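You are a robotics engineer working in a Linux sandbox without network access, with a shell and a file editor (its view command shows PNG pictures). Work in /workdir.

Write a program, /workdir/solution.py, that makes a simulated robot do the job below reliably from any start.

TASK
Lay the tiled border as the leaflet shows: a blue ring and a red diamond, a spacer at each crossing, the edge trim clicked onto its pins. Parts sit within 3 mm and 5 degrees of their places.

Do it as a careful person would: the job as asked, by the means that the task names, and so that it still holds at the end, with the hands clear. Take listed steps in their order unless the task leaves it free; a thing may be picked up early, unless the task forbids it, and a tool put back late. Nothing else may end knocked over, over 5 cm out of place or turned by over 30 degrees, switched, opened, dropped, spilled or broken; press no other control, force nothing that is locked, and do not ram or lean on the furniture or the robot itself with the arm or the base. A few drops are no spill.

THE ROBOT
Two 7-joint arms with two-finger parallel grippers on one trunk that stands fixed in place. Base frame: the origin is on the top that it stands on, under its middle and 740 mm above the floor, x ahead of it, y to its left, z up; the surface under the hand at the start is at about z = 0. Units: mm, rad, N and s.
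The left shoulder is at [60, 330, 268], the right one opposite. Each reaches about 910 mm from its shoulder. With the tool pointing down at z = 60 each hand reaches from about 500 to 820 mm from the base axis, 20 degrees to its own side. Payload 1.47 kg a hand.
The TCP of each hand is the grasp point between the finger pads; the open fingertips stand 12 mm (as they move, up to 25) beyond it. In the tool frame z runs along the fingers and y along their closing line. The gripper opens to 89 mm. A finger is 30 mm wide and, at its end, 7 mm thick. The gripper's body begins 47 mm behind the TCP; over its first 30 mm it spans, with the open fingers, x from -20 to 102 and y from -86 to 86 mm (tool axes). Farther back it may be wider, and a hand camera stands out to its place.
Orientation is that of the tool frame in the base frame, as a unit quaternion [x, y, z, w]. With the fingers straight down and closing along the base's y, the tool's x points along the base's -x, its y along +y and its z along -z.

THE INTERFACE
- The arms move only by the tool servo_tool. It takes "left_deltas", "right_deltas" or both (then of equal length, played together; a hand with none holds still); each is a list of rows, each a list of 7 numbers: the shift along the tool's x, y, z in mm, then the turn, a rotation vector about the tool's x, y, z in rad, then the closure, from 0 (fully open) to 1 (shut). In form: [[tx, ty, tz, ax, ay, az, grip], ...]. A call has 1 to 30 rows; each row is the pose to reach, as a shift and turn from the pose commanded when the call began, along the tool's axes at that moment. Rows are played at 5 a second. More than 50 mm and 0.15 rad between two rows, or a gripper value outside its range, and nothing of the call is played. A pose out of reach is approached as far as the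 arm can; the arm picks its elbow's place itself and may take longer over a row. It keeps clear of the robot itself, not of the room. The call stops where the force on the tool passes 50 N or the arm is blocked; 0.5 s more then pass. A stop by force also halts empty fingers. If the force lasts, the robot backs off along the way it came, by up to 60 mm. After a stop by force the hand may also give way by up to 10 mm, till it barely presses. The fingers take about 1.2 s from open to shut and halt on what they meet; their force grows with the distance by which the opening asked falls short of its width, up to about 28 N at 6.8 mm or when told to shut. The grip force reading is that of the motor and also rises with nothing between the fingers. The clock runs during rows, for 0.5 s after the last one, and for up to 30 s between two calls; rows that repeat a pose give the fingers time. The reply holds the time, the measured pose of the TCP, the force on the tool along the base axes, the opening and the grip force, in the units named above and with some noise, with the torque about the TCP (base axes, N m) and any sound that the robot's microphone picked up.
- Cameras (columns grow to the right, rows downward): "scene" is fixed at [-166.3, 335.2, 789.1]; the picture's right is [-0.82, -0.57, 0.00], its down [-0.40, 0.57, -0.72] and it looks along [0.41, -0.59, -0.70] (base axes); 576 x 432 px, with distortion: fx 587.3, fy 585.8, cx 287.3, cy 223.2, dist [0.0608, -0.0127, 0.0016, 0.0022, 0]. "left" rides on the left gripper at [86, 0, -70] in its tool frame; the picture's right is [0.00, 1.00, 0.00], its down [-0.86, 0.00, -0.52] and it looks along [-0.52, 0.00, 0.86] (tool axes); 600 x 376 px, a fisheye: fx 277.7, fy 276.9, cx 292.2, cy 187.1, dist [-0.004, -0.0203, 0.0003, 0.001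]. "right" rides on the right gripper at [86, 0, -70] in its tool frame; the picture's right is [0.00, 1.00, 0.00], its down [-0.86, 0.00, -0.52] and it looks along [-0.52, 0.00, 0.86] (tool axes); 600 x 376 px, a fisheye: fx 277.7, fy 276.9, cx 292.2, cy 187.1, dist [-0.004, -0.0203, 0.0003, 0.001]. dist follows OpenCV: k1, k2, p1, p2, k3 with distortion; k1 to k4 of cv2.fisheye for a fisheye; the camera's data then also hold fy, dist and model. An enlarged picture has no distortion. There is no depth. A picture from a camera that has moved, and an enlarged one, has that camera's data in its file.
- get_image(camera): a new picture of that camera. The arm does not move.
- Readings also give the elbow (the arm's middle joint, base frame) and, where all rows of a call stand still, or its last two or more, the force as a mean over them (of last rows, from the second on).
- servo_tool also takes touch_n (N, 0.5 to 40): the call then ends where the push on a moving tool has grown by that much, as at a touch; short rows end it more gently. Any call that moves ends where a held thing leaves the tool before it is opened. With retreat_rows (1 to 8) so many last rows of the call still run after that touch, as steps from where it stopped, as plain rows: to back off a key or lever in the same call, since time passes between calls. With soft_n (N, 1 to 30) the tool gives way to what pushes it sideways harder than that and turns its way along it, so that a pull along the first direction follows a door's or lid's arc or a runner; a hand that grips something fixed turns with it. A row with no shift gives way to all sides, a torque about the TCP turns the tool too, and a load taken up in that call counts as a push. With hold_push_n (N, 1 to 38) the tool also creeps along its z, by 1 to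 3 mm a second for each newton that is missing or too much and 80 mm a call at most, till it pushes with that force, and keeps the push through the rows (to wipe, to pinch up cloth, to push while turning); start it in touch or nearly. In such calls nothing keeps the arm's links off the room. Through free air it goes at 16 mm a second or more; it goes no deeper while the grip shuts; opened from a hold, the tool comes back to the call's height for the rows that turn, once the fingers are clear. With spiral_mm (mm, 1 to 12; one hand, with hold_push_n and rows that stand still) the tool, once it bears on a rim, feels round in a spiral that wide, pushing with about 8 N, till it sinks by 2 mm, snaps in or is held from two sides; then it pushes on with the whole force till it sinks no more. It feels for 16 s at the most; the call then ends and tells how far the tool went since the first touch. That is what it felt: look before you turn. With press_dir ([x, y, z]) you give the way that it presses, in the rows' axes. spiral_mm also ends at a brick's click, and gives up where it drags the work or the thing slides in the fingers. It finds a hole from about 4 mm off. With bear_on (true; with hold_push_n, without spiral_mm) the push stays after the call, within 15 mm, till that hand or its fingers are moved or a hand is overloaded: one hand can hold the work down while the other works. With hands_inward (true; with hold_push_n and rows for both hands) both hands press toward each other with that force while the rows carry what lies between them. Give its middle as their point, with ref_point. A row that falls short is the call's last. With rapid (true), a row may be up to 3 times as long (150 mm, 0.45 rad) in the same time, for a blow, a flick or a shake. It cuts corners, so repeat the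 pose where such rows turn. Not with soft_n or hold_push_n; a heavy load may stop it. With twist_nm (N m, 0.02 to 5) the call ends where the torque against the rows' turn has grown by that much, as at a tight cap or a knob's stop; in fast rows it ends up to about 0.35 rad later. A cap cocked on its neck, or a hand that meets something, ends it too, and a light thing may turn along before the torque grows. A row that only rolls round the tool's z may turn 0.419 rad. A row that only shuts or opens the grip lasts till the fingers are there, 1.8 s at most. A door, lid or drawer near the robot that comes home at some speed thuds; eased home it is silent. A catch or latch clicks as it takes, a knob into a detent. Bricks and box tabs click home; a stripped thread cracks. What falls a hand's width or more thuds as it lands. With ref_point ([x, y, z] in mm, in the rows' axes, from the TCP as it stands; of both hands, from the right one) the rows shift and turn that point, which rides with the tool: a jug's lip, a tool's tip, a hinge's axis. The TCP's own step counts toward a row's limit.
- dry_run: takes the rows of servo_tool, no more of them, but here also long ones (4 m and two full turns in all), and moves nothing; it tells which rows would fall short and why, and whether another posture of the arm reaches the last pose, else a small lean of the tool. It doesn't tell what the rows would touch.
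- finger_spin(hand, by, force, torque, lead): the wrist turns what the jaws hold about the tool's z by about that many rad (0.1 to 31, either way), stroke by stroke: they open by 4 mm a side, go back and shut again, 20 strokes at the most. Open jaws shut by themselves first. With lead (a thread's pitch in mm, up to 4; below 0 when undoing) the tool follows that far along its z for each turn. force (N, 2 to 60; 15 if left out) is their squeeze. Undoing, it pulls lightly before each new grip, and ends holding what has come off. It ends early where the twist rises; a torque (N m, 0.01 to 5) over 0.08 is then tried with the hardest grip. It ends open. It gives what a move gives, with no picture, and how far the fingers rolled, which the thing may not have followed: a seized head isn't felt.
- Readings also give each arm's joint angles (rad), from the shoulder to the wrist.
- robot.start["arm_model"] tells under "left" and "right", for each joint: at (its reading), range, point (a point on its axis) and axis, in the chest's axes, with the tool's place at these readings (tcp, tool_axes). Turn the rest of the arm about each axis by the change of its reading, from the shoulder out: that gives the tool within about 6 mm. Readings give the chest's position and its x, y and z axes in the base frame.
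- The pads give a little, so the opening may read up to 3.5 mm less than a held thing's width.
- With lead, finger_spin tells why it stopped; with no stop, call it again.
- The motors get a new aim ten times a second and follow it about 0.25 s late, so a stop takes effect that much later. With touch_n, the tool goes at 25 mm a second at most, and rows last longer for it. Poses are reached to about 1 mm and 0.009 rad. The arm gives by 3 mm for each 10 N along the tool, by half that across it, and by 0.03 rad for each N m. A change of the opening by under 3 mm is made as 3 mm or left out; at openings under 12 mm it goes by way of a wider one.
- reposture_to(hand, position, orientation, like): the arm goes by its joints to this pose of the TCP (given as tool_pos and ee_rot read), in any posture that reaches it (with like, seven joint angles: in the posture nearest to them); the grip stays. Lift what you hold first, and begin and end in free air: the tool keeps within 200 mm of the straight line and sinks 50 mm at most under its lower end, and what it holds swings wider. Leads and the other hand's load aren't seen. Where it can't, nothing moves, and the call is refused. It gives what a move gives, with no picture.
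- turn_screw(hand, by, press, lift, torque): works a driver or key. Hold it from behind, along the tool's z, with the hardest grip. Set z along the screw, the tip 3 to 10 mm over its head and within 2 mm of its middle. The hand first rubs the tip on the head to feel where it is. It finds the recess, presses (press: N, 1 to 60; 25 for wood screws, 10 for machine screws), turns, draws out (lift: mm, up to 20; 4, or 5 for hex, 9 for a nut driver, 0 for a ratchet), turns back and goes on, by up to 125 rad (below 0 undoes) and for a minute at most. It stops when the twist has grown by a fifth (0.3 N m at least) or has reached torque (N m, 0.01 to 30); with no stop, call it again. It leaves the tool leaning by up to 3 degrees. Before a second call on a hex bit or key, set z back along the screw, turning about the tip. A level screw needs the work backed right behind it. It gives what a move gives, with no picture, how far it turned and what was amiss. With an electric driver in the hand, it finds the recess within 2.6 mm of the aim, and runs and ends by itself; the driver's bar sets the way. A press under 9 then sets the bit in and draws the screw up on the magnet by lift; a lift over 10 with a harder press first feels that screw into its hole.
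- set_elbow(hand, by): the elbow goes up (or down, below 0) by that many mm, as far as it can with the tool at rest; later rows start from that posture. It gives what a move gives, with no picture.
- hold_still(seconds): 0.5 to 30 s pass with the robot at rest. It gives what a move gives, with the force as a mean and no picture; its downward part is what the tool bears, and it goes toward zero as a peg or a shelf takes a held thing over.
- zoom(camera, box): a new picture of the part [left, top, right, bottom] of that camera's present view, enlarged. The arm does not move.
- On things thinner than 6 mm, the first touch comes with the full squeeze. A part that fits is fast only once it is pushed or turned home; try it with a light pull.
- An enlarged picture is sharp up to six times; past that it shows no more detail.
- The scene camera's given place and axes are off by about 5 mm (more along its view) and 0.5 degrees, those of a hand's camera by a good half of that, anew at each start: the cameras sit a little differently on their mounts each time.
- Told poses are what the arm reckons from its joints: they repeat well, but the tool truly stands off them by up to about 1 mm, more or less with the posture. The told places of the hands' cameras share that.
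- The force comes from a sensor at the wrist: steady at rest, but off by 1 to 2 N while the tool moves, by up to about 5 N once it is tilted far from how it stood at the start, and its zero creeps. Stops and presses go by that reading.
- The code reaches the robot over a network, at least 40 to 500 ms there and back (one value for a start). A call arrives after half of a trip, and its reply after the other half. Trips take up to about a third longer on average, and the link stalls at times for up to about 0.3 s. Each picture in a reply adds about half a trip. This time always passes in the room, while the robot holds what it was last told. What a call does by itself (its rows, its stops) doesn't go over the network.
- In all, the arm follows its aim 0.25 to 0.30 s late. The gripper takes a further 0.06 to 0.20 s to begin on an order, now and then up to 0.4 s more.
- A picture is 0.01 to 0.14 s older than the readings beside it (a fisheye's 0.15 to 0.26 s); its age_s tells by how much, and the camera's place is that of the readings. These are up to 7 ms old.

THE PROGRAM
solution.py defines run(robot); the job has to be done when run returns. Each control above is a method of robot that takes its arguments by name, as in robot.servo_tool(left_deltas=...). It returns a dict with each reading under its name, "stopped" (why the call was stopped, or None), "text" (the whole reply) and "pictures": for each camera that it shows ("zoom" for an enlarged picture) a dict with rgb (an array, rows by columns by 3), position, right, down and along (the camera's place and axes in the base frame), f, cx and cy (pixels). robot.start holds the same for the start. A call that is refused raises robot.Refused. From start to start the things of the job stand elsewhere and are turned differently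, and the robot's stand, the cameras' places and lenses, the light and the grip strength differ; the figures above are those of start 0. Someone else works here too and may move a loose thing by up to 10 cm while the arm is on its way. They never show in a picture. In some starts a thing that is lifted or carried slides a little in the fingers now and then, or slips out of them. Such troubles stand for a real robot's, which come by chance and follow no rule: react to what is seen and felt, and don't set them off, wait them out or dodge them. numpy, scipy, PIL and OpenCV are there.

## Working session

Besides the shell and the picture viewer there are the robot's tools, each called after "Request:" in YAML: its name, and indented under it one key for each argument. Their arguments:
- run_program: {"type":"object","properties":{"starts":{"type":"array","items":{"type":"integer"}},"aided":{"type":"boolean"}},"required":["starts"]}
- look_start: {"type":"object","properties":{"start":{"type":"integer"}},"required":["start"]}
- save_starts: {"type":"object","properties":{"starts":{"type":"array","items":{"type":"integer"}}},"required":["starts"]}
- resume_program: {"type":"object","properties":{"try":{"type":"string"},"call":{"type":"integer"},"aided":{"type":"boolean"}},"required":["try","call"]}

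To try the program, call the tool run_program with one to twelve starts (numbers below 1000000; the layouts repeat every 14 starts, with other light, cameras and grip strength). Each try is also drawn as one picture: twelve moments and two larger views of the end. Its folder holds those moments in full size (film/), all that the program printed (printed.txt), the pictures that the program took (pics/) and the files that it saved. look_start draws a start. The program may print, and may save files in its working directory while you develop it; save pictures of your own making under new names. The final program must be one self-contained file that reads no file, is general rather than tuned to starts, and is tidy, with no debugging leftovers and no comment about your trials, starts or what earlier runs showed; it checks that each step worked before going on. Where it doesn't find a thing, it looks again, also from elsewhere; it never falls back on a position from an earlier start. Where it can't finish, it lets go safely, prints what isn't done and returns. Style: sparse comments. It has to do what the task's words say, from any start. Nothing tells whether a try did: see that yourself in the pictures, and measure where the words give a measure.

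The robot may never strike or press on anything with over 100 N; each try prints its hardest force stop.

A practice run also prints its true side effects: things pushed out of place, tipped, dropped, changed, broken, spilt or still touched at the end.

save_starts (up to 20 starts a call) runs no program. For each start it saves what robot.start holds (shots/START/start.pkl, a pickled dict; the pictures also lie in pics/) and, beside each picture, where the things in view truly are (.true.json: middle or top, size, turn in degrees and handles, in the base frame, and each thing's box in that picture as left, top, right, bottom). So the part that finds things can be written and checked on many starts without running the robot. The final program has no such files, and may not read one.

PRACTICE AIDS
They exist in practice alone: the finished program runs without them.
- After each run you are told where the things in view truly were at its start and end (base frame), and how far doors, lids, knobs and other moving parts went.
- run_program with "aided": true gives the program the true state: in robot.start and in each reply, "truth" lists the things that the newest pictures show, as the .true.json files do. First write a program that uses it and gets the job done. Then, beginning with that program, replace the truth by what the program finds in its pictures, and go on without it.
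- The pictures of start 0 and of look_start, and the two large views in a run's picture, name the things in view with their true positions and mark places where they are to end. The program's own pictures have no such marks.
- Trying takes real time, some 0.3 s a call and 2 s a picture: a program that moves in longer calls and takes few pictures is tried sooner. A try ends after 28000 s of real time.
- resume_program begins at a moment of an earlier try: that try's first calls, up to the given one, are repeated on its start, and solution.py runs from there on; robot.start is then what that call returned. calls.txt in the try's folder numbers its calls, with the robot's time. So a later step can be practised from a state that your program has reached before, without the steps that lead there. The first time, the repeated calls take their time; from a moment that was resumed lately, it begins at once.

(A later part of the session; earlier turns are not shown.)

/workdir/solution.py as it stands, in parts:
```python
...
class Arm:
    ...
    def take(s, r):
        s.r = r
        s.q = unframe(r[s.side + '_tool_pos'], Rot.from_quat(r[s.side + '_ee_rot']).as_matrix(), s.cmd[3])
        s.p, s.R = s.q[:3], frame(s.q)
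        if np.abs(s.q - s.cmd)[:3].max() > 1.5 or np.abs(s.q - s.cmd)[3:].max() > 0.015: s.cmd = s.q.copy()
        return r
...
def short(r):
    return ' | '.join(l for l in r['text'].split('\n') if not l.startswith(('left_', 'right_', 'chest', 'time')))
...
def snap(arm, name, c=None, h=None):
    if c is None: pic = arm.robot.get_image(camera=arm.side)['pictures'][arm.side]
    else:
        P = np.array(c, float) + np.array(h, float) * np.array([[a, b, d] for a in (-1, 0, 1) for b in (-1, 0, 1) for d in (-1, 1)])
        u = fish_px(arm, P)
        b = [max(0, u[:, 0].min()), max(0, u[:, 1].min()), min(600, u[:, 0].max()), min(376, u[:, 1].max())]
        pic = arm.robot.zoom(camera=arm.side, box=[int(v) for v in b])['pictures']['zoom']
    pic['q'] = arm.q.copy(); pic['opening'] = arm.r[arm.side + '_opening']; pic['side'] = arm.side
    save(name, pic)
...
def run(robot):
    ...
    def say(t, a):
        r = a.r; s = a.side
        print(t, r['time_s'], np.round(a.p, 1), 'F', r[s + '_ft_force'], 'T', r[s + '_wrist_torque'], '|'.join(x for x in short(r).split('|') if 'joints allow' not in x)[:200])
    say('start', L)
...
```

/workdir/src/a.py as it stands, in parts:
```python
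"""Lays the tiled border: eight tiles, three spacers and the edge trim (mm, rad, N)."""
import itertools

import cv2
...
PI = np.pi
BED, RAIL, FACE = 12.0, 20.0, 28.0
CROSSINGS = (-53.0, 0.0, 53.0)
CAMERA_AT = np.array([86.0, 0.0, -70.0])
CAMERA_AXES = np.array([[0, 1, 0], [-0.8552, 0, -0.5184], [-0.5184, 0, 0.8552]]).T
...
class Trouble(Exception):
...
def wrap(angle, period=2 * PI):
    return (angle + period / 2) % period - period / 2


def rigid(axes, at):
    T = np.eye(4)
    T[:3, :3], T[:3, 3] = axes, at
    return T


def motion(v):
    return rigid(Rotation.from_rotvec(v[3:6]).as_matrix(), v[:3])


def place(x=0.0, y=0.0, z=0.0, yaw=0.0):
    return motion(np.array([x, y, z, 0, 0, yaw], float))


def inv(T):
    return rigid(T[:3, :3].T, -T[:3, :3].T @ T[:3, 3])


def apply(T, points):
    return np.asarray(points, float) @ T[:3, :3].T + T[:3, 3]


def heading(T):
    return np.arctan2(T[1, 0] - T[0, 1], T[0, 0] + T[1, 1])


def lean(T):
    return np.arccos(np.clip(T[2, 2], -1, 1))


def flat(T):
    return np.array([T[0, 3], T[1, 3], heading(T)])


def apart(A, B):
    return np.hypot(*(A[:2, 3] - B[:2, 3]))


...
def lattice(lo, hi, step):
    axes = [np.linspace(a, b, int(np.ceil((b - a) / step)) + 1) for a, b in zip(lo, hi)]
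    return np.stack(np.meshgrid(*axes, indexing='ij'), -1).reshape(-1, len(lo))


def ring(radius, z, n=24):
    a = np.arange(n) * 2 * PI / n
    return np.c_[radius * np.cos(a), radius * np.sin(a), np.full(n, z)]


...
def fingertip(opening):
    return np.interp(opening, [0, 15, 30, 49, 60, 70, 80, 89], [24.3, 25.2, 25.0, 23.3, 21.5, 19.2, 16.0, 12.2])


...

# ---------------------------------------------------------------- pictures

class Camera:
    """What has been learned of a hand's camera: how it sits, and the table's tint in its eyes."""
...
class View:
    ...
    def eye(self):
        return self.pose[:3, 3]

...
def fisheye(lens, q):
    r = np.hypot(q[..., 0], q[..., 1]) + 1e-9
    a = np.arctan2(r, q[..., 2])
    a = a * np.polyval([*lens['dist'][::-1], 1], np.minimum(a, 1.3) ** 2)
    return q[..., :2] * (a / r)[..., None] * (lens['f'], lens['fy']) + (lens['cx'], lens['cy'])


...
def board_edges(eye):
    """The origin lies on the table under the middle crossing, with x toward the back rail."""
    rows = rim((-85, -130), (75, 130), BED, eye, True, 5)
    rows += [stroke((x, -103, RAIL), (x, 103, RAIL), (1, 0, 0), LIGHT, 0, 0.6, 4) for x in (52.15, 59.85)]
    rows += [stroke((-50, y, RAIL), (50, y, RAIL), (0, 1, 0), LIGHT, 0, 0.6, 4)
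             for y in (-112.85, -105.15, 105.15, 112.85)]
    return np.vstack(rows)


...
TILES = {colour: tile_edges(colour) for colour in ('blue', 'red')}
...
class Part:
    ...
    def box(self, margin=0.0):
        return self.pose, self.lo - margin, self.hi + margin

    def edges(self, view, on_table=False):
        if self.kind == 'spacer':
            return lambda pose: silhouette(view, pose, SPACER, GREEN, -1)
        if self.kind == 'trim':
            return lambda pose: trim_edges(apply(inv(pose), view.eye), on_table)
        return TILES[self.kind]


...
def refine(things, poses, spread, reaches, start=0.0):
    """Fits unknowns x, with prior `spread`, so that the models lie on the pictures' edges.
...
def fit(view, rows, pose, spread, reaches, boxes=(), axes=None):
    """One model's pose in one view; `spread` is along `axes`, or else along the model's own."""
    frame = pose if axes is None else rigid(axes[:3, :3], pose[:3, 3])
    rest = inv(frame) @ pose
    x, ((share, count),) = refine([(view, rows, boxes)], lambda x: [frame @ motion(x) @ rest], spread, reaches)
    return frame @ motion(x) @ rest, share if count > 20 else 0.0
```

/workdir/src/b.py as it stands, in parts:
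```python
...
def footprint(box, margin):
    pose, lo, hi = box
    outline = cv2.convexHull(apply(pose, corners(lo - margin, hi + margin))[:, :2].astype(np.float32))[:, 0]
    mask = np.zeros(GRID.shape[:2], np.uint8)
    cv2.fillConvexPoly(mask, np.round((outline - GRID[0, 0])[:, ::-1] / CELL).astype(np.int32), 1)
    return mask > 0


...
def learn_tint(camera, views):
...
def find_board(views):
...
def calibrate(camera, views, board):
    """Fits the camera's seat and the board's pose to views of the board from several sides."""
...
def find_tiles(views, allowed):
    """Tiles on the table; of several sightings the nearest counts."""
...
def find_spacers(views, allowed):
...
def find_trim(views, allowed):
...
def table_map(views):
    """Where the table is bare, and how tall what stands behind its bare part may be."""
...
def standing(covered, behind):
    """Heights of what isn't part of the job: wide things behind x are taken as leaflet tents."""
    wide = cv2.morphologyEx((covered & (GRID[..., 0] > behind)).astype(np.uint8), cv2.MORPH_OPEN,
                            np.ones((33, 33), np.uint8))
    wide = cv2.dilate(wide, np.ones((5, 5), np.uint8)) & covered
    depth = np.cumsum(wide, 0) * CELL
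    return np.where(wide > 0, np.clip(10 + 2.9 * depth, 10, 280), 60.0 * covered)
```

View /workdir/tmp/g1.png

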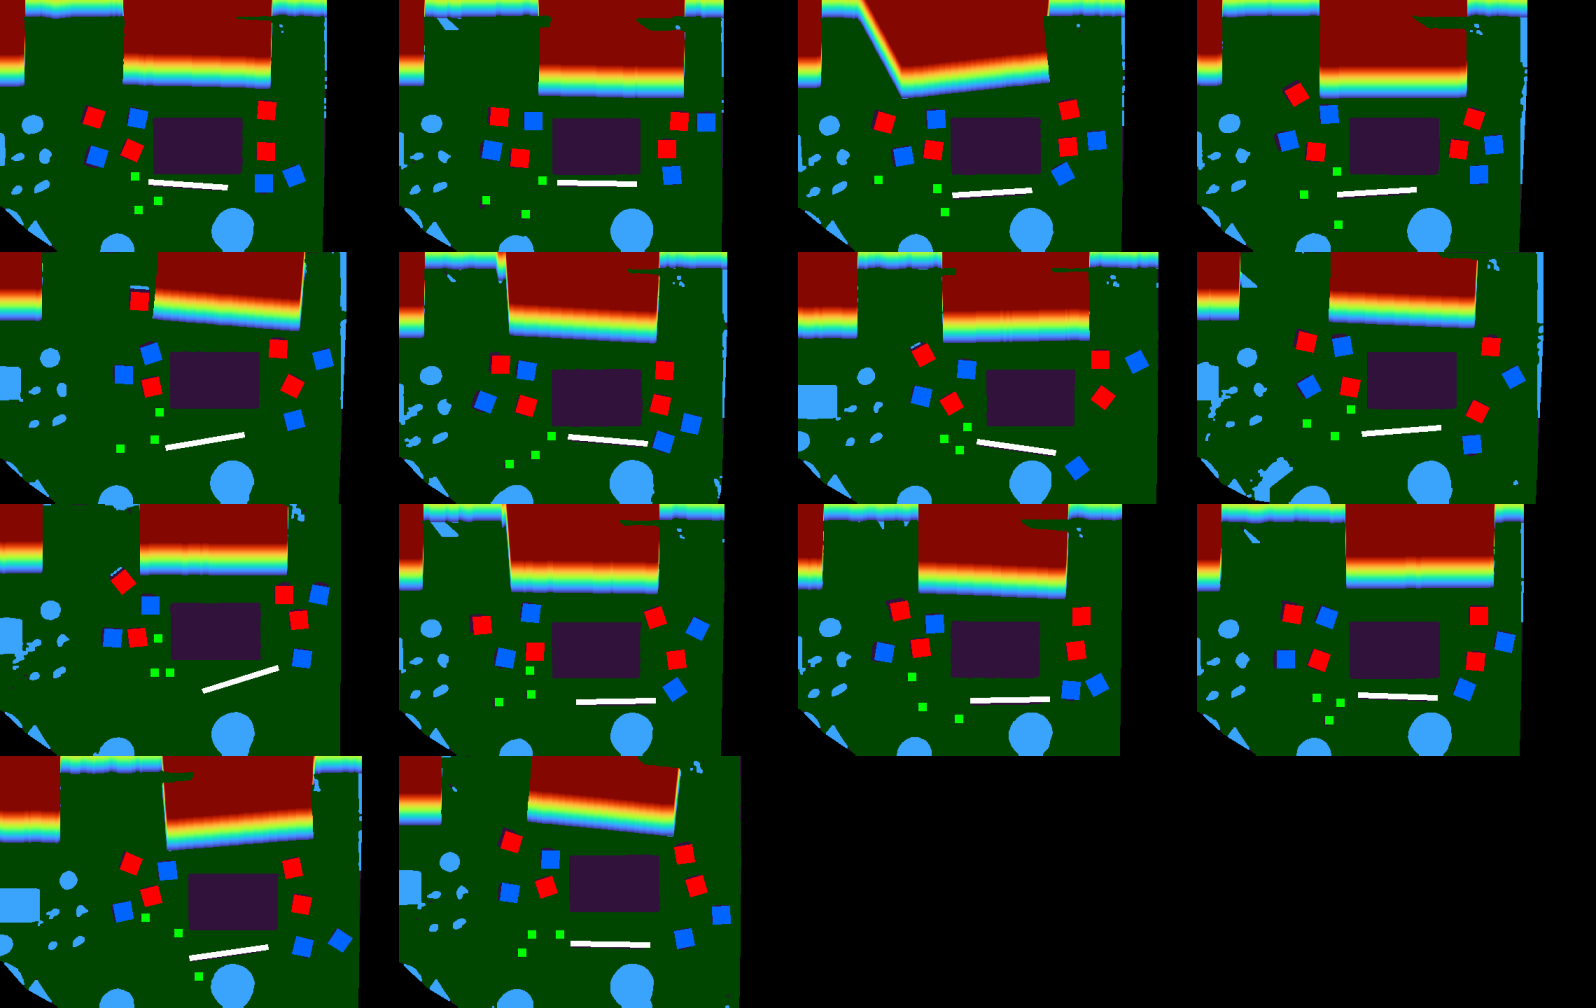

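```bash
cd /workdir; cat > src/c.py <<'E'


# ---------------------------------------------------------------- arms

DOWN = np.diag([-1.0, 1.0, -1.0, 1.0])
BASES = {'left': np.array([60.0, 330.0]), 'right': np.array([60.0, -330.0])}
PARKS = {'left': place(320, 250, 330, PI / 2), 'right': place(220, -600, 280, PI / 2)}
LOOKOUTS = {'left': [(300, -20, 250, 0.2), (300, -120, 250, PI / 2), (300, 0, 250, PI), (300, -100, 250, -PI / 2)],
            'right': [(300, -620, 250, PI / 2), (300, -400, 250, PI / 2), (320, -330, 250, PI),
                      (300, -330, 250, -PI / 2)]}


def raised(pose, by):
    return place(z=by) @ pose


def at_height(pose, z):
    return raised(pose, z - pose[2, 3])


class Arm:
    def __init__(self, robot, side):
        self.robot, self.side, self.base = robot, side, BASES[side]
        self.camera, self.lens = Camera(), robot.start['pictures'][side]
        self.closure, self.shift, self.parked = 0.0, np.eye(4), False
        self.read(robot.start)
        self.aim = self.pose

    def read(self, reply):
        self.reply = reply
        axes = Rotation.from_quat(reply[self.side + '_ee_rot']).as_matrix()
        self.pose = rigid(axes, reply[self.side + '_tool_pos']) @ DOWN
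        self.opening = reply[self.side + '_opening']

    def unfold(self, pose):
        """Radius and bearing from the arm's base, height, turn of the wrist, and the two tilts."""
        dx, dy = pose[:2, 3] - self.base
        bearing, yaw = np.arctan2(dy, dx), heading(pose)
        tilt = Rotation.from_matrix((place(yaw=-yaw) @ pose)[:3, :3]).as_rotvec()
        return np.array([np.hypot(dx, dy), bearing, pose[2, 3], (yaw - bearing + 0.1) % (2 * PI) - 0.1, *tilt[:2]])

    def fold(self, v):
        x, y = self.base + v[0] * np.array([np.cos(v[1]), np.sin(v[1])])
        return place(x, y, v[2], v[1] + v[3]) @ motion(np.array([0, 0, 0, v[4], v[5], 0]))

    def sweep(self, way, step, turn):
        """Poses along a way that swings round the base and keeps the wrist within its range."""
        path, way = [], [self.unfold(pose) for pose in way]
        for a, b in zip(way, way[1:]):
            d = b - a
            length = np.linalg.norm([d[0], d[1] * max(a[0], b[0]), d[2]])
            n = int(max(1, np.ceil(length / step), np.ceil(np.linalg.norm([d[1] + d[3], d[4], d[5]]) / turn)))
            path += [self.fold(a + d * k / n) for k in range(1, n + 1)]
        return path

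    def ease(self, pose):
        """Roughly how many mm a pose lies inside what the arm can reach."""
        wrist = pose[:2, 3] + 250 * pose[:2, 2]
        own, other = (np.linalg.norm(wrist - self.base * (1, s)) for s in (1, -1))
        turn = (heading(pose) - np.arctan2(*(wrist - self.base)[::-1])) % (2 * PI)
        return min(own - (180 if turn > PI else 192), 712 - own, other - 180, 200 * (PI - 0.35 - abs(turn - PI)))

    def rows(self, path):
        steps = [inv(self.aim @ DOWN) @ pose @ DOWN for pose in path]
        return {self.side + '_deltas': [[*map(float, T[:3, 3]), *map(float, Rotation.from_matrix(T[:3, :3]).as_rotvec()),
                                         self.closure] for T in steps]}

    def reaches(self, way):
        scale = 1.0
        while len(path := self.sweep([self.aim, *way], 80 * scale, 0.6 * scale)) > 30 and scale < 5:
            scale *= 1.2
        try:
            text = self.robot.dry_run(**self.rows(path))['text']
        except self.robot.Refused:
            note('dry refused', len(path))  #DEV
            return False
        if 'every row is in reach' not in text: note('dry', self.side, len(path), text[:230].replace('\n', ' '))  #DEV
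        return 'every row is in reach' in text

    def play(self, path, **options):
        """Plays the rows; False where they were cut short."""
        reply = self.robot.servo_tool(**self.rows(path), **options)
        self.read(reply)
        self.aim, self.parked = path[-1], False
        miss = inv(self.aim) @ self.pose
        if reply['stopped'] or np.linalg.norm(miss[:3, 3]) > 4 or lean(miss) + abs(heading(miss)) > 0.05:
            note('  cut', self.side, show(self.pose), 'aim', show(self.aim), reply['stopped'], reply[self.side + '_ft_force'], brief(reply))  #DEV
            self.aim = self.pose
            return False
        return True

    def move(self, *way, step=40.0, rest=1, **options):
        path = self.sweep([self.aim, *way], step, 0.14)
        path += [path[-1]] * rest
        return all(self.play(path[k:k + 20], **options) for k in range(0, len(path), 20))

    def go(self, *way, **options):
        if not self.move(*way, **options):
            raise Trouble(f'the {self.side} arm was stopped on its way')

    def go_exactly(self, *way):
        """The motors ignore tiny steps, so the last one is made large in both shift and turn."""
        self.go(*way[:-1], raised(way[-1], 2.5) @ place(yaw=0.022), way[-1], rest=2)

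    def lower(self, by, force, step):
        """Goes down till the hand meets something; gives how far it went."""
        top = self.aim[2, 3]
        self.move(raised(self.aim, -by), step=step, touch_n=force)
        return top - self.pose[2, 3]

    def ask(self, opening):
        self.closure = float(np.clip(1 - (opening + 0.3) / 88.9, 0, 1)) if opening else 1.0

    def grip(self, opening):
        self.ask(opening)
        self.play([self.aim] * 3)

    def look(self, points=None):
        """The camera's whole view, or the part of it that holds the points, enlarged."""
        if points is None:
            name, reply = self.side, self.robot.get_image(camera=self.side)
        else:
            uv = fisheye(self.lens, apply(inv(self.pose @ DOWN @ rigid(CAMERA_AXES, CAMERA_AT)), points))
            lo, hi = np.clip(uv.min(0) - 4, 0, (540, 316)), np.clip(uv.max(0) + 4, 60, (600, 376))
            name, reply = 'zoom', self.robot.zoom(camera=self.side, box=[int(v) for v in (*lo, *hi)])
        self.read(reply)
        return View(reply['pictures'][name], self.pose, self.opening, self.camera)


# ---------------------------------------------------------------- planning

BOARD_BOXES = [((-85, -130, 0), (75, 130, BED)), ((52, -113, 0), (60, 113, RAIL)),
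               ((-52, 105, 0), (52, 113, RAIL)), ((-52, -113, 0), (52, -105, RAIL)),
               ((-62, 82, 0), (-56, 88, 22)), ((-62, -88, 0), (-56, -82, 22))]
STOREYS = np.array([0, 60, 75, 90, 105, 120, 140, 160, 180, 210, 240, 280])
DEPTHS = {'blue': 6.0, 'red': 6.0, 'spacer': 9.5, 'trim': 5.5}


@functools.lru_cache(None)
def hand_points(opening):
    half, tip = opening / 2, -fingertip(opening)
    wide = max(half + 42, 60)
    finger = np.vstack([lattice((-15, half, tip), (15, half + 7.5, tip), 3.8),
                        lattice((-16, half + 2, tip + 17), (16, half + 15, tip + 17), 7),
                        lattice((-20, half + 28, tip + 40), (20, half + 28, tip + 40), 20)])
    body = [lattice((-104, -wide, 47), (22, wide, 47), 26), lattice((-114, -wide, 77), (42, wide, 77), 32)]
    return np.vstack([finger, finger * (1, -1, 1), *body, ring(55, 150, 12), ring(55, 230, 12)])


def grips(part):
    """(cost, the hand's pose in the part's frame); only level grips will do for laying."""
    if part.kind == 'spacer':
        turns, shifts = [(k * PI / 8, (2, 1, 0, 1)[k % 4]) for k in range(16)], [(7, 0)]
    elif part.kind == 'trim':
        turns, shifts = [(PI / 2, 0), (-PI / 2, 0)], [(s, (s / 35) ** 2) for s in (0, 25, -25, 50, -50, 68, -68)]
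    else:
        turns, shifts = [(k * PI / 2, 0) for k in range(4)], [(0, 0), (10, 1.5), (-10, 1.5)]
    for (turn, a), (shift, b), pitch in itertools.product(turns, shifts, (0, 0.2, -0.2, 0.35, -0.35, 0.47, -0.47)):
        depth = 13 - 15 * np.sin(abs(pitch)) if pitch else DEPTHS[part.kind]
        shift *= part.kind != 'spacer' or not pitch
        grip = place(0, 0, -depth, turn) @ motion(np.array([shift, 0, 0, 0, pitch, 0])) @ place(z=fingertip(part.width))
        yield a + b + 5 * abs(pitch), grip


class Plan:
    """An arm takes a part with a grip and brings it to a goal: a slot, or a free spot (slot None)."""

    def __init__(self, arm, part, grip, goal, slot):
        self.arm, self.part, self.grip, self.goal, self.slot = arm, part, grip, goal, slot
        self.wide = part.width + (8 if part.kind in TILES else 12)
        self.key = (arm.side, part.kind, *np.round(flat(part.pose @ grip) / (15, 15, 0.3)), round(lean(grip), 1))

    @property
    def pick(self):
        return self.part.pose @ self.grip

    @property
    def hover(self):
        """The hand's pose with the part just above all that lies on the board."""
        return at_height(self.goal, FACE + 4 + self.part.height) @ self.grip


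class Room:
    def __init__(self, board, heights, bare):
        self.board, self.bare = board, bare
        self.fixed = [(board, np.array(lo, float), np.array(hi, float)) for lo, hi in BOARD_BOXES]
        self.distance = np.stack([cv2.distanceTransform((heights <= z).astype(np.uint8), cv2.DIST_L2, 5) * CELL
                                  for z in STOREYS])
        self.loose, self.laid = [], {}

    def boxes(self, without=None):
        return self.fixed + [p.box() for p in (*self.loose, *self.laid.values()) if p is not without]

    @staticmethod
    def cells(points):
        index = np.round((points[:, :2] - GRID[0, 0]) / CELL).astype(int)
        return tuple(np.clip(index, 0, np.array(GRID.shape[:2]) - 1).T)

    def clearance(self, points, without):
        storey = np.maximum(np.searchsorted(STOREYS, points[:, 2] - 5, 'right') - 1, 0)
        least = self.distance[(storey, *self.cells(points))].min() - 4
        low = points[points[:, 2] < 75]
        for T, lo, hi in self.boxes(without) if len(low) else ():
            q = (low - T[:3, 3]) @ T[:3, :3]
            least = min(least, np.sqrt((np.maximum(np.maximum(lo - q, q - hi), 0) ** 2).sum(1).min()))
        return least

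    def room_for(self, arm, poses, opening, without=None):
        points = []
        for pose in poses:
            inward = np.r_[arm.base - pose[:2, 3], 0]
            wrist = apply(pose, (0, 0, 245)) + 76 * inward / np.linalg.norm(inward)
            points += [apply(pose, hand_points(round(opening))), wrist + ring(60, -45, 10)]
        return self.clearance(np.vstack(points), without)

    def room_under(self, part, poses):
        points = np.vstack([apply(pose, lattice(part.lo, (*part.hi[:2], part.lo[2]), 9)) for pose in poses])
        posts = [(BASES['left'], 62), (BASES['right'], 62), ((0, 0), 48)]
        return min(self.clearance(points, part),
                   *(np.linalg.norm(points[:, :2] - at, axis=1).min() - radius for at, radius in posts))

    def route(self, arm, start, end, opening, plan=None):
        """A clear way between two poses: up, over, perhaps by a detour, and down."""
        part = plan and plan.part
        floor = max(start[2, 3], end[2, 3] + (3 if plan else 0))
        detours = [(0, 0), (-90, 0), (0, -90), (50, 0), (0, 50), (50, 50), (-170, 0), (0, -170), (-90, -90)]
        for (out, back), rise in itertools.product(detours, (0, 18, 45, 90)):
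            a, b = at_height(start, floor + rise), at_height(end, floor + rise)
            way = [a] + [place(out) @ a] * bool(out) + [place(back) @ b] * bool(back) + [b]
            path = [a] + arm.sweep(way, 20, 0.2)
            if min(map(arm.ease, path)) < min(0, arm.ease(start), arm.ease(end)) - 1:
                continue
            if self.room_for(arm, path, opening, part) < min(4, self.room_for(arm, [a, b], opening, part) - 1):
                continue
            if plan is None or self.room_under(part, [pose @ inv(plan.grip) for pose in path]) > 4:
                return [pose for pose in way if np.abs(pose - start).max() > 1e-3 and np.abs(pose - end).max() > 1e-3] + [end]
        return None

    def holds(self, arm, part, level):
        """(cost, grip) for the ways in which an arm can get at a part."""
        found = []
        for cost, grip in grips(part):
            pick = part.pose @ grip
            if (lean(grip) > 0.01 and level) or (ease := arm.ease(pick)) < 0:
                continue
            room = self.room_for(arm, [pick], Plan(arm, part, grip, None, None).wide, part)
            if room > 0.5:
                found.append((cost + max(0, 6 - room) + max(0, 25 - ease) / 8, grip))
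        return sorted(found, key=lambda f: f[0])

    def direct_plans(self, arm, parts, wishes):
        """wishes: (slot, kind, pose, cost)."""
        found = []
        for part in parts:
            wanted = [wish for wish in wishes if wish[1] == part.kind]
            for cost, grip in self.holds(arm, part, True) if wanted else ():
                for slot, _, goal, extra in wanted:
                    ease = min(arm.ease(goal @ grip), arm.ease(raised(goal @ grip, 20)))
                    if ease > 0 and self.room_for(arm, [goal @ grip], part.width + 6, part) > 0.5:
                        found.append((cost + extra + max(0, 25 - ease) / 8, Plan(arm, part, grip, goal, slot)))
        return found

    def side_plan(self, arm, part, grip, suits):
        """The nearest free spot of the table to which a part can be brought and that suits."""
        here = flat(part.pose)
        spots = [(x, y, here[2] + turn) for x, y in lattice((150, -560), (450, 60), 30)
                 for turn in (0, 0.4, -0.4, 0.9, -0.9, 1.57, -1.57, 2.3, -2.3, PI)]
        under = lattice(part.lo - (12, 12, 0), (*part.hi[:2] + 12, part.lo[2]), 9)
        for x, y, yaw in sorted(spots, key=lambda s: np.hypot(*(s - here)[:2]) + 40 * abs(s[2] - here[2])):
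            goal = place(x, y, part.height, yaw)
            if part.kind == 'trim' and abs(wrap(yaw)) > 1.2 or arm.ease(goal @ grip) < 10:
                continue
            if not self.bare[self.cells(apply(goal, under))].all() or self.room_under(part, [goal]) < 16:
                continue
            if self.room_for(arm, [goal @ grip], part.width + 8, part) < 6:
                continue
            was, part.pose = part.pose, goal
            good = suits(part)
            part.pose = was
            if good:
                return Plan(arm, part, grip, goal, None)
        return None
E
cat > src/d.py <<'E'


# ---------------------------------------------------------------- the job

ROWS = (26.75, -26.85)
COLUMNS = (-79.85, -26.62, 26.62, 79.85)


class Job:
    def __init__(self, robot):
        self.robot = robot
        self.arms = [Arm(robot, 'right'), Arm(robot, 'left')]
        self.room, self.carrying, self.failed = None, None, collections.Counter()

    # ------------------------------------------------------------ looking round

    def use(self, arm):
        for other in self.arms:
            if other is not arm and not other.parked:
                self.travel(other, PARKS[other.side])
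                other.parked = True

    def travel(self, arm, pose):
        start = arm.aim
        if self.room is None or min(start[2, 3], pose[2, 3]) > 230:
            top = max(start[2, 3], pose[2, 3])
            way = [at_height(start, top)] * bool(top > start[2, 3] + 80) + [pose]
        else:
            way = self.room.route(arm, start, pose, 88.9 * (1 - arm.closure))
        if way is None:
            raise Trouble(f'no clear way for the {arm.side} arm')
        arm.go(*way)

    def look_round(self, arm, nudge):
        self.use(arm)
        arm.ask(89)
        views = []
        for x, y, z, yaw in LOOKOUTS[arm.side]:
            self.travel(arm, place(x + nudge[0], y + nudge[1], z, yaw + nudge[2]))
            views.append(arm.look())
        return views

    def measure_board(self, arm, board):
        """Finds how the arm's camera sits, from three sides of the board."""
        views = []
        for yaw in (-PI / 2, PI, PI / 2):
            spots = (board @ place(x, y, 175, yaw) for x, y in ((0, 0), (0, 50), (20, 90), (0, 130)))
            self.travel(arm, next((pose for pose in spots if arm.ease(pose) > 40), board @ place(0, 170, 175, yaw)))
            views.append(arm.look(apply(board, lattice((-88, -133, BED), (78, 133, BED), 40))))
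        return calibrate(arm.camera, views, board)

    def explore(self):
        right, left = self.arms
        for nudge in ((0, 0, 0), (-20, 30, 0.15), (10, -25, -0.1)):
            views, board = [], None
            for arm in (left, right):
                own = self.look_round(arm, nudge)
                learn_tint(arm.camera, own)
                views += own
                board = find_board(views) if board is None else board
                board = None if board is None else self.measure_board(arm, board)
                note('board', arm.side, None if board is None else show(board), arm.camera.mount * (1, 1, 1, 57, 57, 57))  #DEV
            if board is not None and left.camera.mount.any():
                return self.take_stock(views, board)
        raise Trouble('the board was not found')

    def take_stock(self, views, board):
        laid = self.room.laid if self.room else {}
        bed = (board, *np.array(BOARD_BOXES[0], float))
        bare, table = table_map(views)
        covered = table & ~bare & ~footprint(bed, 14)
        allowed = table & (standing(covered, board[0, 3]) < 100) & ~footprint(bed, 2)
        parts = find_tiles(views, allowed) + find_spacers(views, allowed)
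        for part in parts:
            allowed &= ~footprint(part.box(), 2)
        if 'trim' not in laid:
            parts += find_trim(views, allowed)
        tents = standing(covered, board[0, 3]) > 100
        tents = cv2.dilate(tents.astype(np.uint8), np.ones((37, 1), np.uint8)) > 0
        for part in parts:
            covered &= ~(footprint(part.box(), 4) | footprint(part.box(), 20) & ~tents)
        covered = cv2.morphologyEx(covered.astype(np.uint8), cv2.MORPH_OPEN, np.ones((4, 4), np.uint8)) > 0
        self.room = Room(board, standing(covered, board[0, 3]), table & ~covered)
        self.room.loose, self.room.laid = parts, laid
        note('stock', ' '.join(f'{p.kind[0]}({p.pose[0, 3]:.0f},{p.pose[1, 3]:.0f})' for p in parts))  #DEV

    def search(self, attempt):
        nudge = ((0, 0, 0), (-25, 30, 0.15), (10, -25, -0.1))[attempt % 3]
        arms = sorted(self.arms, key=lambda arm: arm.parked)
        self.take_stock([view for arm in arms for view in self.look_round(arm, nudge)], self.room.board)

    def study(self, arm, subject, extent):
        """A close view on the board, set right by the board and by the tiles that lie on it."""
        room = self.room
        middle = apply(inv(room.board), subject.pose[:3, 3])
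        lo, hi = np.maximum(middle[:2] - extent, (-88, -122)), np.minimum(middle[:2] + extent, (66, 122))
        area = apply(room.board, lattice((*lo, FACE - 4), (*hi, FACE - 4), 20))
        view = arm.look(area)
        view.shift = arm.shift
        others = [part for part in room.laid.values() if part is not subject]
        in_way = [subject.box(1.5)] + [part.box(1) for part in others if part.kind not in TILES]
        tiles = [part for part in others if part.kind in TILES and apart(part.pose, subject.pose) < 130]
        things = [(view, board_edges(apply(inv(room.board), view.eye)), in_way + [t.box(0.6) for t in others])]
        things += [(view, TILES[tile.kind], in_way) for tile in tiles]
        frame = room.board @ place(*middle[:2], FACE)
        poses = [room.board] + [tile.pose for tile in tiles]
        x, found = refine(things, lambda x: [frame @ motion(x) @ inv(frame) @ T for T in poses],
                          (0.8, 0.8, 0.5, 0.001, 0.001, 0.002), (2.5, 1.5, 0.8, 0.6))
        if sum(share * count for share, count in found) > 40:
            view.shift = arm.shift = frame @ inv(motion(x)) @ inv(frame) @ view.shift
        note('   study', apply(view.shift, frame[:3, 3]) - frame[:3, 3], ' '.join(f'{s:.2f}/{n}' for s, n in found))  #DEV
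        keep(view, [(t[1], T, t[2]) for t, T in zip(things, poses)])  #DEV
        return view

    # ------------------------------------------------------------ fetching

    def ways(self, plan):
        """The way to above the part, and the way with it to above its goal."""
        arm, room, pick = plan.arm, self.room, plan.pick
        there = room.route(arm, arm.aim, raised(pick, 70), plan.wide)
        lifted = raised(pick, max(12, FACE + 7 + plan.part.height - plan.part.pose[2, 3]))
        back = there and room.route(arm, lifted, plan.hover, plan.part.width, plan)
        return (there, [lifted] + back) if back else None

    def workable(self, plan):
        self.use(plan.arm)
        ways = self.ways(plan)
        return ways and plan.arm.reaches([*ways[0], plan.pick, *ways[1], plan.goal @ plan.grip])

    def choose(self, wishes):
        room = self.room
        wanted = [part for part in room.loose if any(part.kind == wish[1] for wish in wishes)]
        if not wanted:
            raise Trouble('a part was not found')
        options = []
        for arm in self.arms:
            plans = [(cost + 4 * self.failed[plan.key] + 1.5 * arm.parked, plan)
                     for cost, plan in room.direct_plans(arm, wanted, wishes) if self.failed[plan.key] < 2]
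            options.append(sorted(plans, key=lambda p: p[0])[:6])
        for plans in sorted(filter(None, options), key=lambda plans: plans[0][0]):
            for _, plan in plans:
                if self.workable(plan):
                    return plan

        def suits(part):
            if part not in wanted:
                return all(apart(part.pose, other.pose) > 90 for other in wanted)
            return any(cost < 2.5 for arm in self.arms for cost, _ in room.direct_plans(arm, [part], wishes))

        near = [p for p in room.loose if p not in wanted and any(apart(p.pose, w.pose) < 140 for w in wanted)]
        for parts in (wanted, near):
            holds = [(cost + 1.5 * arm.parked, arm, part, grip) for arm in self.arms for part in parts
                     for cost, grip in room.holds(arm, part, False)[:6]]
            for _, arm, part, grip in sorted(holds, key=lambda h: h[0])[:20]:
                if self.failed[Plan(arm, part, grip, None, None).key] < 2:
                    plan = room.side_plan(arm, part, grip, suits)
                    if plan and self.workable(plan):
                        return plan
        raise Trouble('a part is out of reach')

    def spot(self, arm, part):
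        """Measures a loose part from close by; False where it isn't there."""
        view = arm.look(None if part.kind == 'trim' else apply(part.pose, lattice((-42, -42, -8), (42, 42, -8), 21)))
        rows = part.edges(view, True)
        if part.kind == 'spacer':
            fits = [fit(view, rows, part.pose @ place(yaw=k * PI / 8), (3, 3, 0, 0, 0, 0.2), (5, 3, 1.5, 0.7))
                    for k in range(4)]
            pose, share = max(fits, key=lambda f: f[1])
        else:
            pose, share = fit(view, rows, part.pose, (4, 4, 0, 0, 0, 0.05), (6, 4, 2, 1, 0.8))
        note('  spot', part.kind, show(pose), f'{share:.2f} moved {apart(pose, part.pose):.1f}')  #DEV
        keep(view, [(rows, pose, ())])  #DEV
        if share > 0.55:
            part.pose = pose
        return share > 0.55

    def fetch(self, wishes):
        """Brings a part to just above one of the wished places."""
        plan = None
        for _ in range(12):
            plan = plan or self.choose(wishes)
            arm, part = plan.arm, plan.part
            note('plan', arm.side, part.kind, show(part.pose), 'pick', show(plan.pick), '->', plan.slot, show(plan.goal))  #DEV
            arm.ask(plan.wide)
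            self.travel(arm, raised(plan.pick, 70))
            if part.kind == 'spacer' and not hasattr(part, 'spotted'):
                part.spotted = self.spot(arm, part)
                if not part.spotted:
                    raise Trouble('a part is not where it was')
                plan = None
                continue
            if not self.spot(arm, part):
                raise Trouble('a part is not where it was')
            ways = self.ways(plan)
            if not ways or self.room.room_for(arm, [plan.pick], plan.wide, part) < 0.5:
                plan = None
                continue
            self.failed[plan.key] += 1
            self.take(plan, ways[1])
            if plan.slot is not None:
                return plan
            self.put_down(plan)
            plan = None
        raise Trouble('a part could not be fetched')

    def take(self, plan, way):
        arm, part = plan.arm, plan.part
        arm.go_exactly(raised(plan.pick, 24))
        if arm.lower(24, 5, 4.8) < 22:
            raise Trouble('the fingers met something')
        arm.grip(0)
        note('  grip', arm.opening, arm.reply[arm.side + '_grip_force'])  #DEV
        if not -3.5 < arm.opening - part.width < 2:
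            raise Trouble('the grip missed')
        self.carrying = plan
        self.room.loose.remove(part)
        arm.go(way[0], step=12, rest=0)
        arm.go_exactly(*way[1:])
        self.check_hold(plan)

    def check_hold(self, plan):
        if plan.arm.opening < plan.part.width - 4:
            raise Trouble('a part slipped from the fingers')

    def release(self, plan):
        plan.arm.grip(plan.part.width + 6)
        self.carrying = None
        if plan.slot is None:
            self.room.loose.append(plan.part)
        else:
            self.room.laid[plan.slot] = plan.part

    def put_down(self, plan):
        arm, put = plan.arm, plan.goal @ plan.grip
        arm.go(raised(put, 26))
        went = arm.lower(29, 3.5, 3)
        self.check_hold(plan)
        plan.part.pose = plan.goal
        self.release(plan)
        arm.go(raised(arm.aim, 60))
        if went < 18:
            raise Trouble('something lay on the spot')

    def in_hand(self, plan, extent, resting=None):
        """Where the held part is; `resting` is the height of its top where it bears on something."""
        arm, part = plan.arm, plan.part
        self.check_hold(plan)
        part.pose = arm.shift @ arm.pose @ inv(plan.grip)
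        view = self.study(arm, part, extent)
        hand = view.shift @ arm.pose
        guess = hand @ inv(plan.grip)
        if resting is not None:
            guess = at_height(guess, resting)
        spread = (3, 0.7, 0.8 if resting is None else 0.08, 0.005, 0.06, 0.15 if part.kind == 'spacer' else 0.01)
        view.camera.margin = 1.0 if part.kind == 'spacer' else -0.3
        pose, share = fit(view, part.edges(view), guess, spread, (3, 2, 1, 0.5, 0.5), axes=hand)
        view.camera.margin = 1.2
        note('  held', show(inv(self.room.board) @ pose), f'{share:.2f} slid', show(inv(hand) @ pose @ plan.grip))  #DEV
        keep(view, [(part.edges(view), pose, ())])  #DEV
        if share < 0.5:
            raise Trouble('a part has shifted in the fingers')
        part.pose, plan.grip = pose, inv(pose) @ hand
        return pose

    def correction(self, pose, goal):
        """The motion that takes a part over its goal at its present height."""
        if lean(pose) < 0.025:
            pose = place(*pose[:3, 3], heading(pose))
        return at_height(goal, pose[2, 3]) @ inv(pose)

    # ------------------------------------------------------------ tiles

    def slot_pose(self, slot):
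        """Blue goes on the left, red on the right, each motif's corner to its crossing."""
        x, y = ROWS[slot[0]], COLUMNS[slot[1]]
        yaw = np.arctan2(-np.sign(x), 1 if slot[1] % 2 == 0 else -1)
        return self.room.board @ place(x, y, FACE, 0.75 * PI - yaw - PI / 2 - PI / 4 + PI / 4)

    def lay_tile(self, slots):
        board, wishes = self.room.board, []
        for slot in slots:
            if slot not in self.room.laid:
                kind, goal = 'blue' if slot[1] > 1 else 'red', self.slot_pose(slot)
                if slot in ((1, 1), (1, 2)):
                    goal = board @ place(-9.5) @ inv(board) @ goal
                wishes.append((slot, kind, goal, 0.0 if slot[1] in (0, 3) else 0.5))
        plan = self.fetch(wishes)
        arm, (row, column) = plan.arm, plan.slot
        off_rails = board @ place(-0.9 * (row == 0), 0.9 * ((column == 0) - (column == 3))) @ inv(board)
        for _ in range(3):
            pose = self.in_hand(plan, (90, 85))
            arm.go_exactly(self.correction(pose, off_rails @ plan.goal) @ arm.aim)
            drop = pose[2, 3] - FACE
            went = arm.lower(drop + 3, 3.5, 3)
            note('  down', round(went, 1), 'of', round(drop, 1))  #DEV
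            if went > drop - 3:
                break
            arm.go_exactly(raised(arm.aim, went))
        else:
            raise Trouble('a tile does not go down')
        for _ in range(0 if plan.slot in ((1, 1), (1, 2)) else 1):
            pose = self.in_hand(plan, (90, 85), FACE)
            aim = place(*(plan.goal[:2, 3] - pose[:2, 3])) @ arm.aim
            if apart(pose, plan.goal) > 0.15:
                arm.go(raised(arm.aim, 3), raised(aim, 3), raised(aim, 0.3), rest=2)
        plan.part.pose = plan.goal
        self.check_hold(plan)
        self.release(plan)
        self.true_up(arm, plan.slot)

    def true_up(self, arm, slot):
        """Checks a laid tile and slides it to its place with the fingertips on its face."""
        tile, goal = self.room.laid[slot], self.slot_pose(slot)
        for attempt in range(7):
            above = place(*tile.pose[:2, 3], 98, heading(arm.aim))
            arm.go(at_height(arm.aim, max(arm.aim[2, 3], 75)), above, rest=2)
            view = self.study(arm, tile, (90, 85))
            pose, share = fit(view, TILES[tile.kind], tile.pose, (2, 2, 0.1, 0.002, 0.002, 0.03), (4, 2.5, 1.5, 0.7, 0.5))
            keep(view, [(TILES[tile.kind], pose, ())])  #DEV
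            if share < 0.6:
                del self.room.laid[slot]
                raise Trouble('a tile does not lie flat in its place')
            tile.pose = place(*pose[:2, 3], FACE, heading(pose))
            miss, turn = goal[:2, 3] - pose[:2, 3], wrap(heading(goal) - heading(pose))
            note('  tile', slot, 'off', -miss, round(-np.degrees(turn), 2), f'{share:.2f}')  #DEV
            slack = 1 + 0.2 * attempt
            if (abs(miss) < (0.35 * slack, 0.25 * slack)).all() and abs(turn) < 0.007 * slack:
                return
            arm.ask(16)
            arm.go_exactly(at_height(arm.aim, 70), place(*pose[:2, 3], FACE + fingertip(16) + 3, heading(arm.aim)))
            arm.lower(6, 2.5, 1.5)
            turn = np.sign(turn) * max(abs(turn), 0.01) * (abs(turn) > 0.005)
            miss *= 1 + 0.25 / max(np.linalg.norm(miss), 0.3)
            aim = place(*miss, -1.2) @ arm.aim @ place(yaw=turn)
            arm.go(*[raised(arm.aim, -1.2)] * bool(np.linalg.norm(miss) > 3), aim, aim, aim, raised(aim, 6), step=3, rest=0)
            tile.pose = goal
        raise Trouble('a tile could not be set straight')

    # ------------------------------------------------------------ spacers

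    def crossing(self, k):
        """The middle of the free cross between four tiles, and the widths of its two slits."""
        frame = self.room.board @ place(0, CROSSINGS[k])
        lo, hi = np.full(2, -9.0), np.full(2, 9.0)
        for row, column in itertools.product((0, 1), (k, k + 1)):
            pose = inv(frame) @ self.room.laid[row, column].pose
            pose = place(*pose[:2, 3], 0, wrap(heading(pose), PI / 2))
            side = np.sign(pose[:2, 3])
            near = apply(pose, np.c_[-side * np.array([[25, 25], [25, 15], [15, 25]]), np.zeros(3)])
            for axis in (0, 1):
                edge = near[[0, axis + 1], axis]
                lo[axis], hi[axis] = (lo[axis], min(hi[axis], *edge)) if side[axis] > 0 else (max(lo[axis], *edge), hi[axis])
        return frame @ place(*(lo + hi) / 2, FACE + 16.5), hi - lo

    def set_spacer(self):
        room = self.room
        wishes = [(k, 'spacer', self.crossing(k)[0] @ place(yaw=turn * PI / 2), 0.0)
                  for k in range(3) if k not in room.laid for turn in range(4)]
        plan = self.fetch(wishes)
        arm, resting = plan.arm, None
        note('  crossing', plan.slot, self.crossing(plan.slot)[1])  #DEV
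        for offset in ((0, 0), (0, 0), (0, 0), (0.3, 0), (-0.3, 0), (0, 0.3), (0, -0.3)):
            pose = self.in_hand(plan, (48, 48), resting)
            goal = place(*offset) @ plan.goal
            foot, lift = place(z=-25.5), 0 if resting is None else 3
            aim = raised(self.correction(pose @ foot, goal @ foot) @ arm.aim, lift)
            arm.go_exactly(raised(arm.aim, lift), aim)
            drop = pose[2, 3] + lift - goal[2, 3]
            went = arm.lower(drop + 2.5, 3, 1.3)
            note('  down', round(went, 1), 'of', round(drop, 1))  #DEV
            if went > drop - 2:
                break
            resting = FACE + 25.5 if went < drop - 7 else None
        else:
            raise Trouble('a spacer does not go in')
        self.check_hold(plan)
        plan.part.pose = plan.goal
        self.release(plan)
        arm.go(raised(arm.aim, 45), rest=2)
        view = self.study(arm, plan.part, (48, 48))
        pose, share = fit(view, plan.part.edges(view), plan.goal, (0.5, 0.5, 2, 0.03, 0.03, 0.03), (2, 1, 0.6), [t.box() for s, t in room.laid.items() if t.kind in TILES])
        note('  spacer', show(inv(room.board) @ pose), f'{share:.2f}')  #DEV
        keep(view, [(plan.part.edges(view), pose, ())])  #DEV

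    # ------------------------------------------------------------ trim

    def fit_trim(self):
        room = self.room
        seat = room.board @ place(-59, 0, FACE)
        plan = self.fetch([('trim', 'trim', raised(seat, DEPTHS['trim'] + 0.9), 0.0)])
        arm = plan.arm
        pose = self.in_hand(plan, (50, 125))
        over = self.correction(pose, seat) @ arm.aim
        outside = room.board @ place(-2.5) @ inv(room.board) @ over
        down = pose[2, 3] - 16 - 24
        arm.go_exactly(outside)
        arm.lower(down, 4, 3)
        arm.go(raised(over, -down), step=3)
        rest = (arm.shift @ arm.aim)[2, 3] - fingertip(14) - FACE - 0.9
        went = arm.lower(rest, 4, 1.5)
        note('  down', round(went, 1), 'of', round(rest, 1))  #DEV
        plan.part.pose = seat
        self.release(plan)
        arm.go(raised(arm.aim, 50), rest=2)
        view = self.study(arm, plan.part, (50, 125))
        pose, share = fit(view, plan.part.edges(view), raised(seat, 1), (1, 1, 2, 0.02, 0.01, 0.01), (2, 1, 0.6))
        note('  trim', show(inv(room.board) @ pose), f'{share:.2f}')  #DEV
        keep(view, [(plan.part.edges(view), pose, ())])  #DEV
        self.press_trim(seat)

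    def press_trim(self, seat):
        spots = [(abs(y) / 20 + 1.5 * arm.parked + max(0, 20 - arm.ease(pose)) / 5, arm, pose)
                 for arm in self.arms for y in (0, 20, -20, 40, -40, 60, -60) for yaw in (PI / 2, -PI / 2)
                 for pose in [seat @ place(0, y, fingertip(0) + 6, yaw)] if arm.ease(pose) > 0]
        for _, arm, pose in sorted(spots, key=lambda s: s[0]):
            self.use(arm)
            way = self.room.route(arm, arm.aim, raised(pose, 30), 20)
            if way and arm.reaches([*way, raised(pose, -8)]):
                break
        else:
            raise Trouble('the trim is out of reach')
        arm.ask(0)
        arm.go(*way)
        arm.grip(0)
        arm.go_exactly(inv(arm.shift) @ pose)
        arm.lower(9, 3, 1.5)
        for force in (15, 24, 31, 38):
            arm.play([arm.aim] * 8, hold_push_n=force, soft_n=3)
            arm.aim = arm.pose
            note('  press', force, show(arm.pose), arm.reply[arm.side + '_ft_force'], brief(arm.reply))  #DEV
            if 'snap' in arm.reply['text']:
                break
        arm.go(raised(arm.aim, 50), step=12)

    # ------------------------------------------------------------ the whole

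    def recover(self):
        for arm in self.arms:
            if arm.parked:
                continue
            plan, self.carrying = self.carrying, None
            if plan and arm.opening > plan.part.width - 4:
                arm.lower(60, 3.5, 3)
            arm.grip(min(arm.opening + 8, 89))
            arm.move(at_height(arm.aim, max(arm.aim[2, 3], 120)), step=15)

    def persist(self, step, *args):
        for attempt in range(5):
            try:
                return step(*args)
            except Trouble as trouble:
                note('TROUBLE', trouble)  #DEV
                self.recover()
                if attempt == 4:
                    raise
                self.search(attempt)

    def work(self):
        self.explore()
        for slots in ([(0, column) for column in range(4)], [(1, 0), (1, 3)], [(1, 1), (1, 2)]):
            for _ in slots:
                self.persist(self.lay_tile, slots)
        for _ in CROSSINGS:
            self.persist(self.set_spacer)
        self.persist(self.fit_trim)
        for arm in self.arms:
            arm.ask(89)
        self.use(None)


def run(robot):
    job = Job(robot)
    try:
        job.work()
    except Trouble as trouble:
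        print('Not done:', trouble)
E
python3 - <<'E'
s=open('/workdir/src/a.py').read()
s=s.replace("import itertools\n","import collections\nimport functools\nimport itertools\n")
open('/workdir/src/a.py','w').write(s)
s=open('/workdir/src/d.py').read()
a=s.index("        yaw = np.arctan2(-np.sign(x)"); b=s.index("    def lay_tile")
s=s[:a]+"""        toward = np.arctan2(1 if slot[1] % 2 == 0 else -1, -np.sign(x))
        return self.room.board @ place(x, y, FACE, toward - PI / 4)

"""+s[b:]
open('/workdir/src/d.py','w').write(s)
E
cat > src/z.py <<'E'


# ---- development harness
import pickle, time, traceback, os
np.set_printoptions(precision=2, suppress=True, linewidth=200)
_LOG, _REC, _KEEP = [None], [], []
def note(*a):
    t = _REC[-1][2].get('time_s', 0) if _REC and isinstance(_REC[-1][2], dict) else 0
    print(f'{len(_REC):3d}', *a, file=_LOG[0], flush=True)
def show(T): return f'[{T[0,3]:.2f} {T[1,3]:.2f} {T[2,3]:.2f} y{np.degrees(heading(T)):.2f} l{np.degrees(lean(T)):.1f}]'
def brief(r):
    return ' | '.join(l for l in r['text'].split('\n') if not l.startswith(('left_', 'right_', 'chest', 'time')) and 'joints allow' not in l)[:260]
def keep(view, items): pass
class _Recorder:
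    def __init__(s, robot): s.robot, s.start, s.Refused = robot, robot.start, robot.Refused; s.t = {}
    def __getattr__(s, name):
        def call(**kw):
            t0 = time.time()
            try: r = getattr(s.robot, name)(**kw)
            except s.Refused as e:
                _REC.append((name, kw, str(e))); note('REFUSED', name, e); raise
            a = s.t.setdefault(name, [0, 0]); a[0] += 1; a[1] += time.time() - t0
            q = dict(r); q['pictures'] = {k: dict(p, rgb=cv2.imencode('.png', p['rgb'])[1]) for k, p in r.get('pictures', {}).items()}
            _REC.append((name, kw, q))
            if 'heard' in r.get('text', ''): note('  HEARD', brief(r))
            return r
        return call
_run = run
def run(robot):
    _LOG[0] = open('log.txt', 'w'); r = _Recorder(robot); t0 = time.time()
    try: _run(r)
    except Exception: traceback.print_exc(); traceback.print_exc(file=_LOG[0])
    note('END sim', [x[2].get('time_s') for x in _REC if isinstance(x[2], dict) and 'time_s' in x[2]][-1:], 'real', round(time.time() - t0), 'cpu', round(time.process_time()), {k: (v[0], round(v[1])) for k, v in r.t.items()})
    pickle.dump((robot.start, _REC), open('rec.pkl', 'wb'))
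E
cat > build.sh <<'E'
#!/bin/bash
cd /workdir
if [ "$1" = final ]; then cat src/[abcd].py | grep -v '#DEV' > solution.py; else cat src/[abcd].py src/z.py > solution.py; fi
python3 -m py_compile solution.py && wc -l solution.py
E
chmod +x build.sh; ./build.sh
```

```text
1324 solution.py
```

Request:
run_program:
  starts: [0]

```text
start 0: the program ran to its end; ended at 5 s after 3 calls; force stops 0; side effects: none; picture: runs/012_start0/film.png
truly, at the start (base frame, mm): blue cement tile middle [381.0, -54.0, 8.0], turned -10.0 degrees; blue cement tile middle [215.0, -500.0, 8.0], turned -68.0 degrees; blue cement tile middle [271.0, 63.0, 8.0], turned 74.0 degrees; blue cement tile middle [194.0, -414.0, 8.0], turned -179.0 degrees; red cement tile middle [402.0, -422.0, 8.0], turned 85.0 degrees; red cement tile middle [289.0, -38.0, 8.0], turned 157.0 degrees; red cement tile middle [285.0, -420.0, 8.0], turned -2.0 degrees; red cement tile middle [383.0, 71.0, 8.0], turned -107.0 degrees; green cross spacer middle [143.0, -113.0, 13.0], turned -90.0 degrees; green cross spacer middle [117.0, -57.0, 13.0], turned -96.0 degrees; green cross spacer middle [215.0, -47.0, 13.0], turned -63.0 degrees; front edge trim middle [189.0, -198.0, 8.0], turned -94.0 degrees; leaflet middle [562.0, -228.0, 133.0], turned -92.0 degrees; chrome cover dome middle [275.0, 190.0, 12.0], turned -90.0 degrees; red handwheel middle [360.0, 230.0, 11.0], turned -90.0 degrees; brass bonnet middle [190.0, 205.0, 29.0], turned -90.0 degrees
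truly, at the end (base frame, mm): blue cement tile middle [381.0, -54.0, 8.0], turned -10.0 degrees; blue cement tile middle [215.0, -500.0, 8.0], turned -68.0 degrees; blue cement tile middle [271.0, 63.0, 8.0], turned 74.0 degrees; blue cement tile middle [194.0, -414.0, 8.0], turned -179.0 degrees; red cement tile middle [402.0, -422.0, 8.0], turned 85.0 degrees; red cement tile middle [289.0, -38.0, 8.0], turned 157.0 degrees; red cement tile middle [285.0, -420.0, 8.0], turned -2.0 degrees; red cement tile middle [383.0, 71.0, 8.0], turned -107.0 degrees; green cross spacer middle [143.0, -113.0, 13.0], turned -90.0 degrees; green cross spacer middle [117.0, -57.0, 13.0], turned -96.0 degrees; green cross spacer middle [215.0, -47.0, 13.0], turned -63.0 degrees; front edge trim middle [189.0, -198.0, 8.0], turned -94.0 degrees; chrome cover dome middle [275.0, 190.0, 12.0], turned -90.0 degrees; brass bonnet middle [190.0, 205.0, 29.0], turned -90.0 degrees; red handwheel middle [360.0, 230.0, 11.0], turned -90.0 degrees; leaflet middle [562.0, -228.0, 133.0], turned -92.0 degrees
Traceback (most recent call last):
  File "solution.py", line 1321, in run
    try: _run(r)
         ~~~~^^^
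  File "solution.py", line 1288, in run
    job.work()
    ~~~~~~~~^^
  File "solution.py", line 1273, in work
    self.explore()
    ~~~~~~~~~~~~^^
  File "solution.py", line 871, in explore
    own = self.look_round(arm, nudge)
  File "solution.py", line 854, in look_round
    views.append(arm.look())
                 ~~~~~~~~^^
  File "solution.py", line 658, in look
    self.read(reply)
    ~~~~~~~~~^^^^^^^
  File "solution.py", line 563, in read
    axes = Rotation.from_quat(reply[self.side + '_ee_rot']).as_matrix()
                              ~~~~~^^^^^^^^^^^^^^^^^^^^^^^
KeyError: 'left_ee_rot'
```

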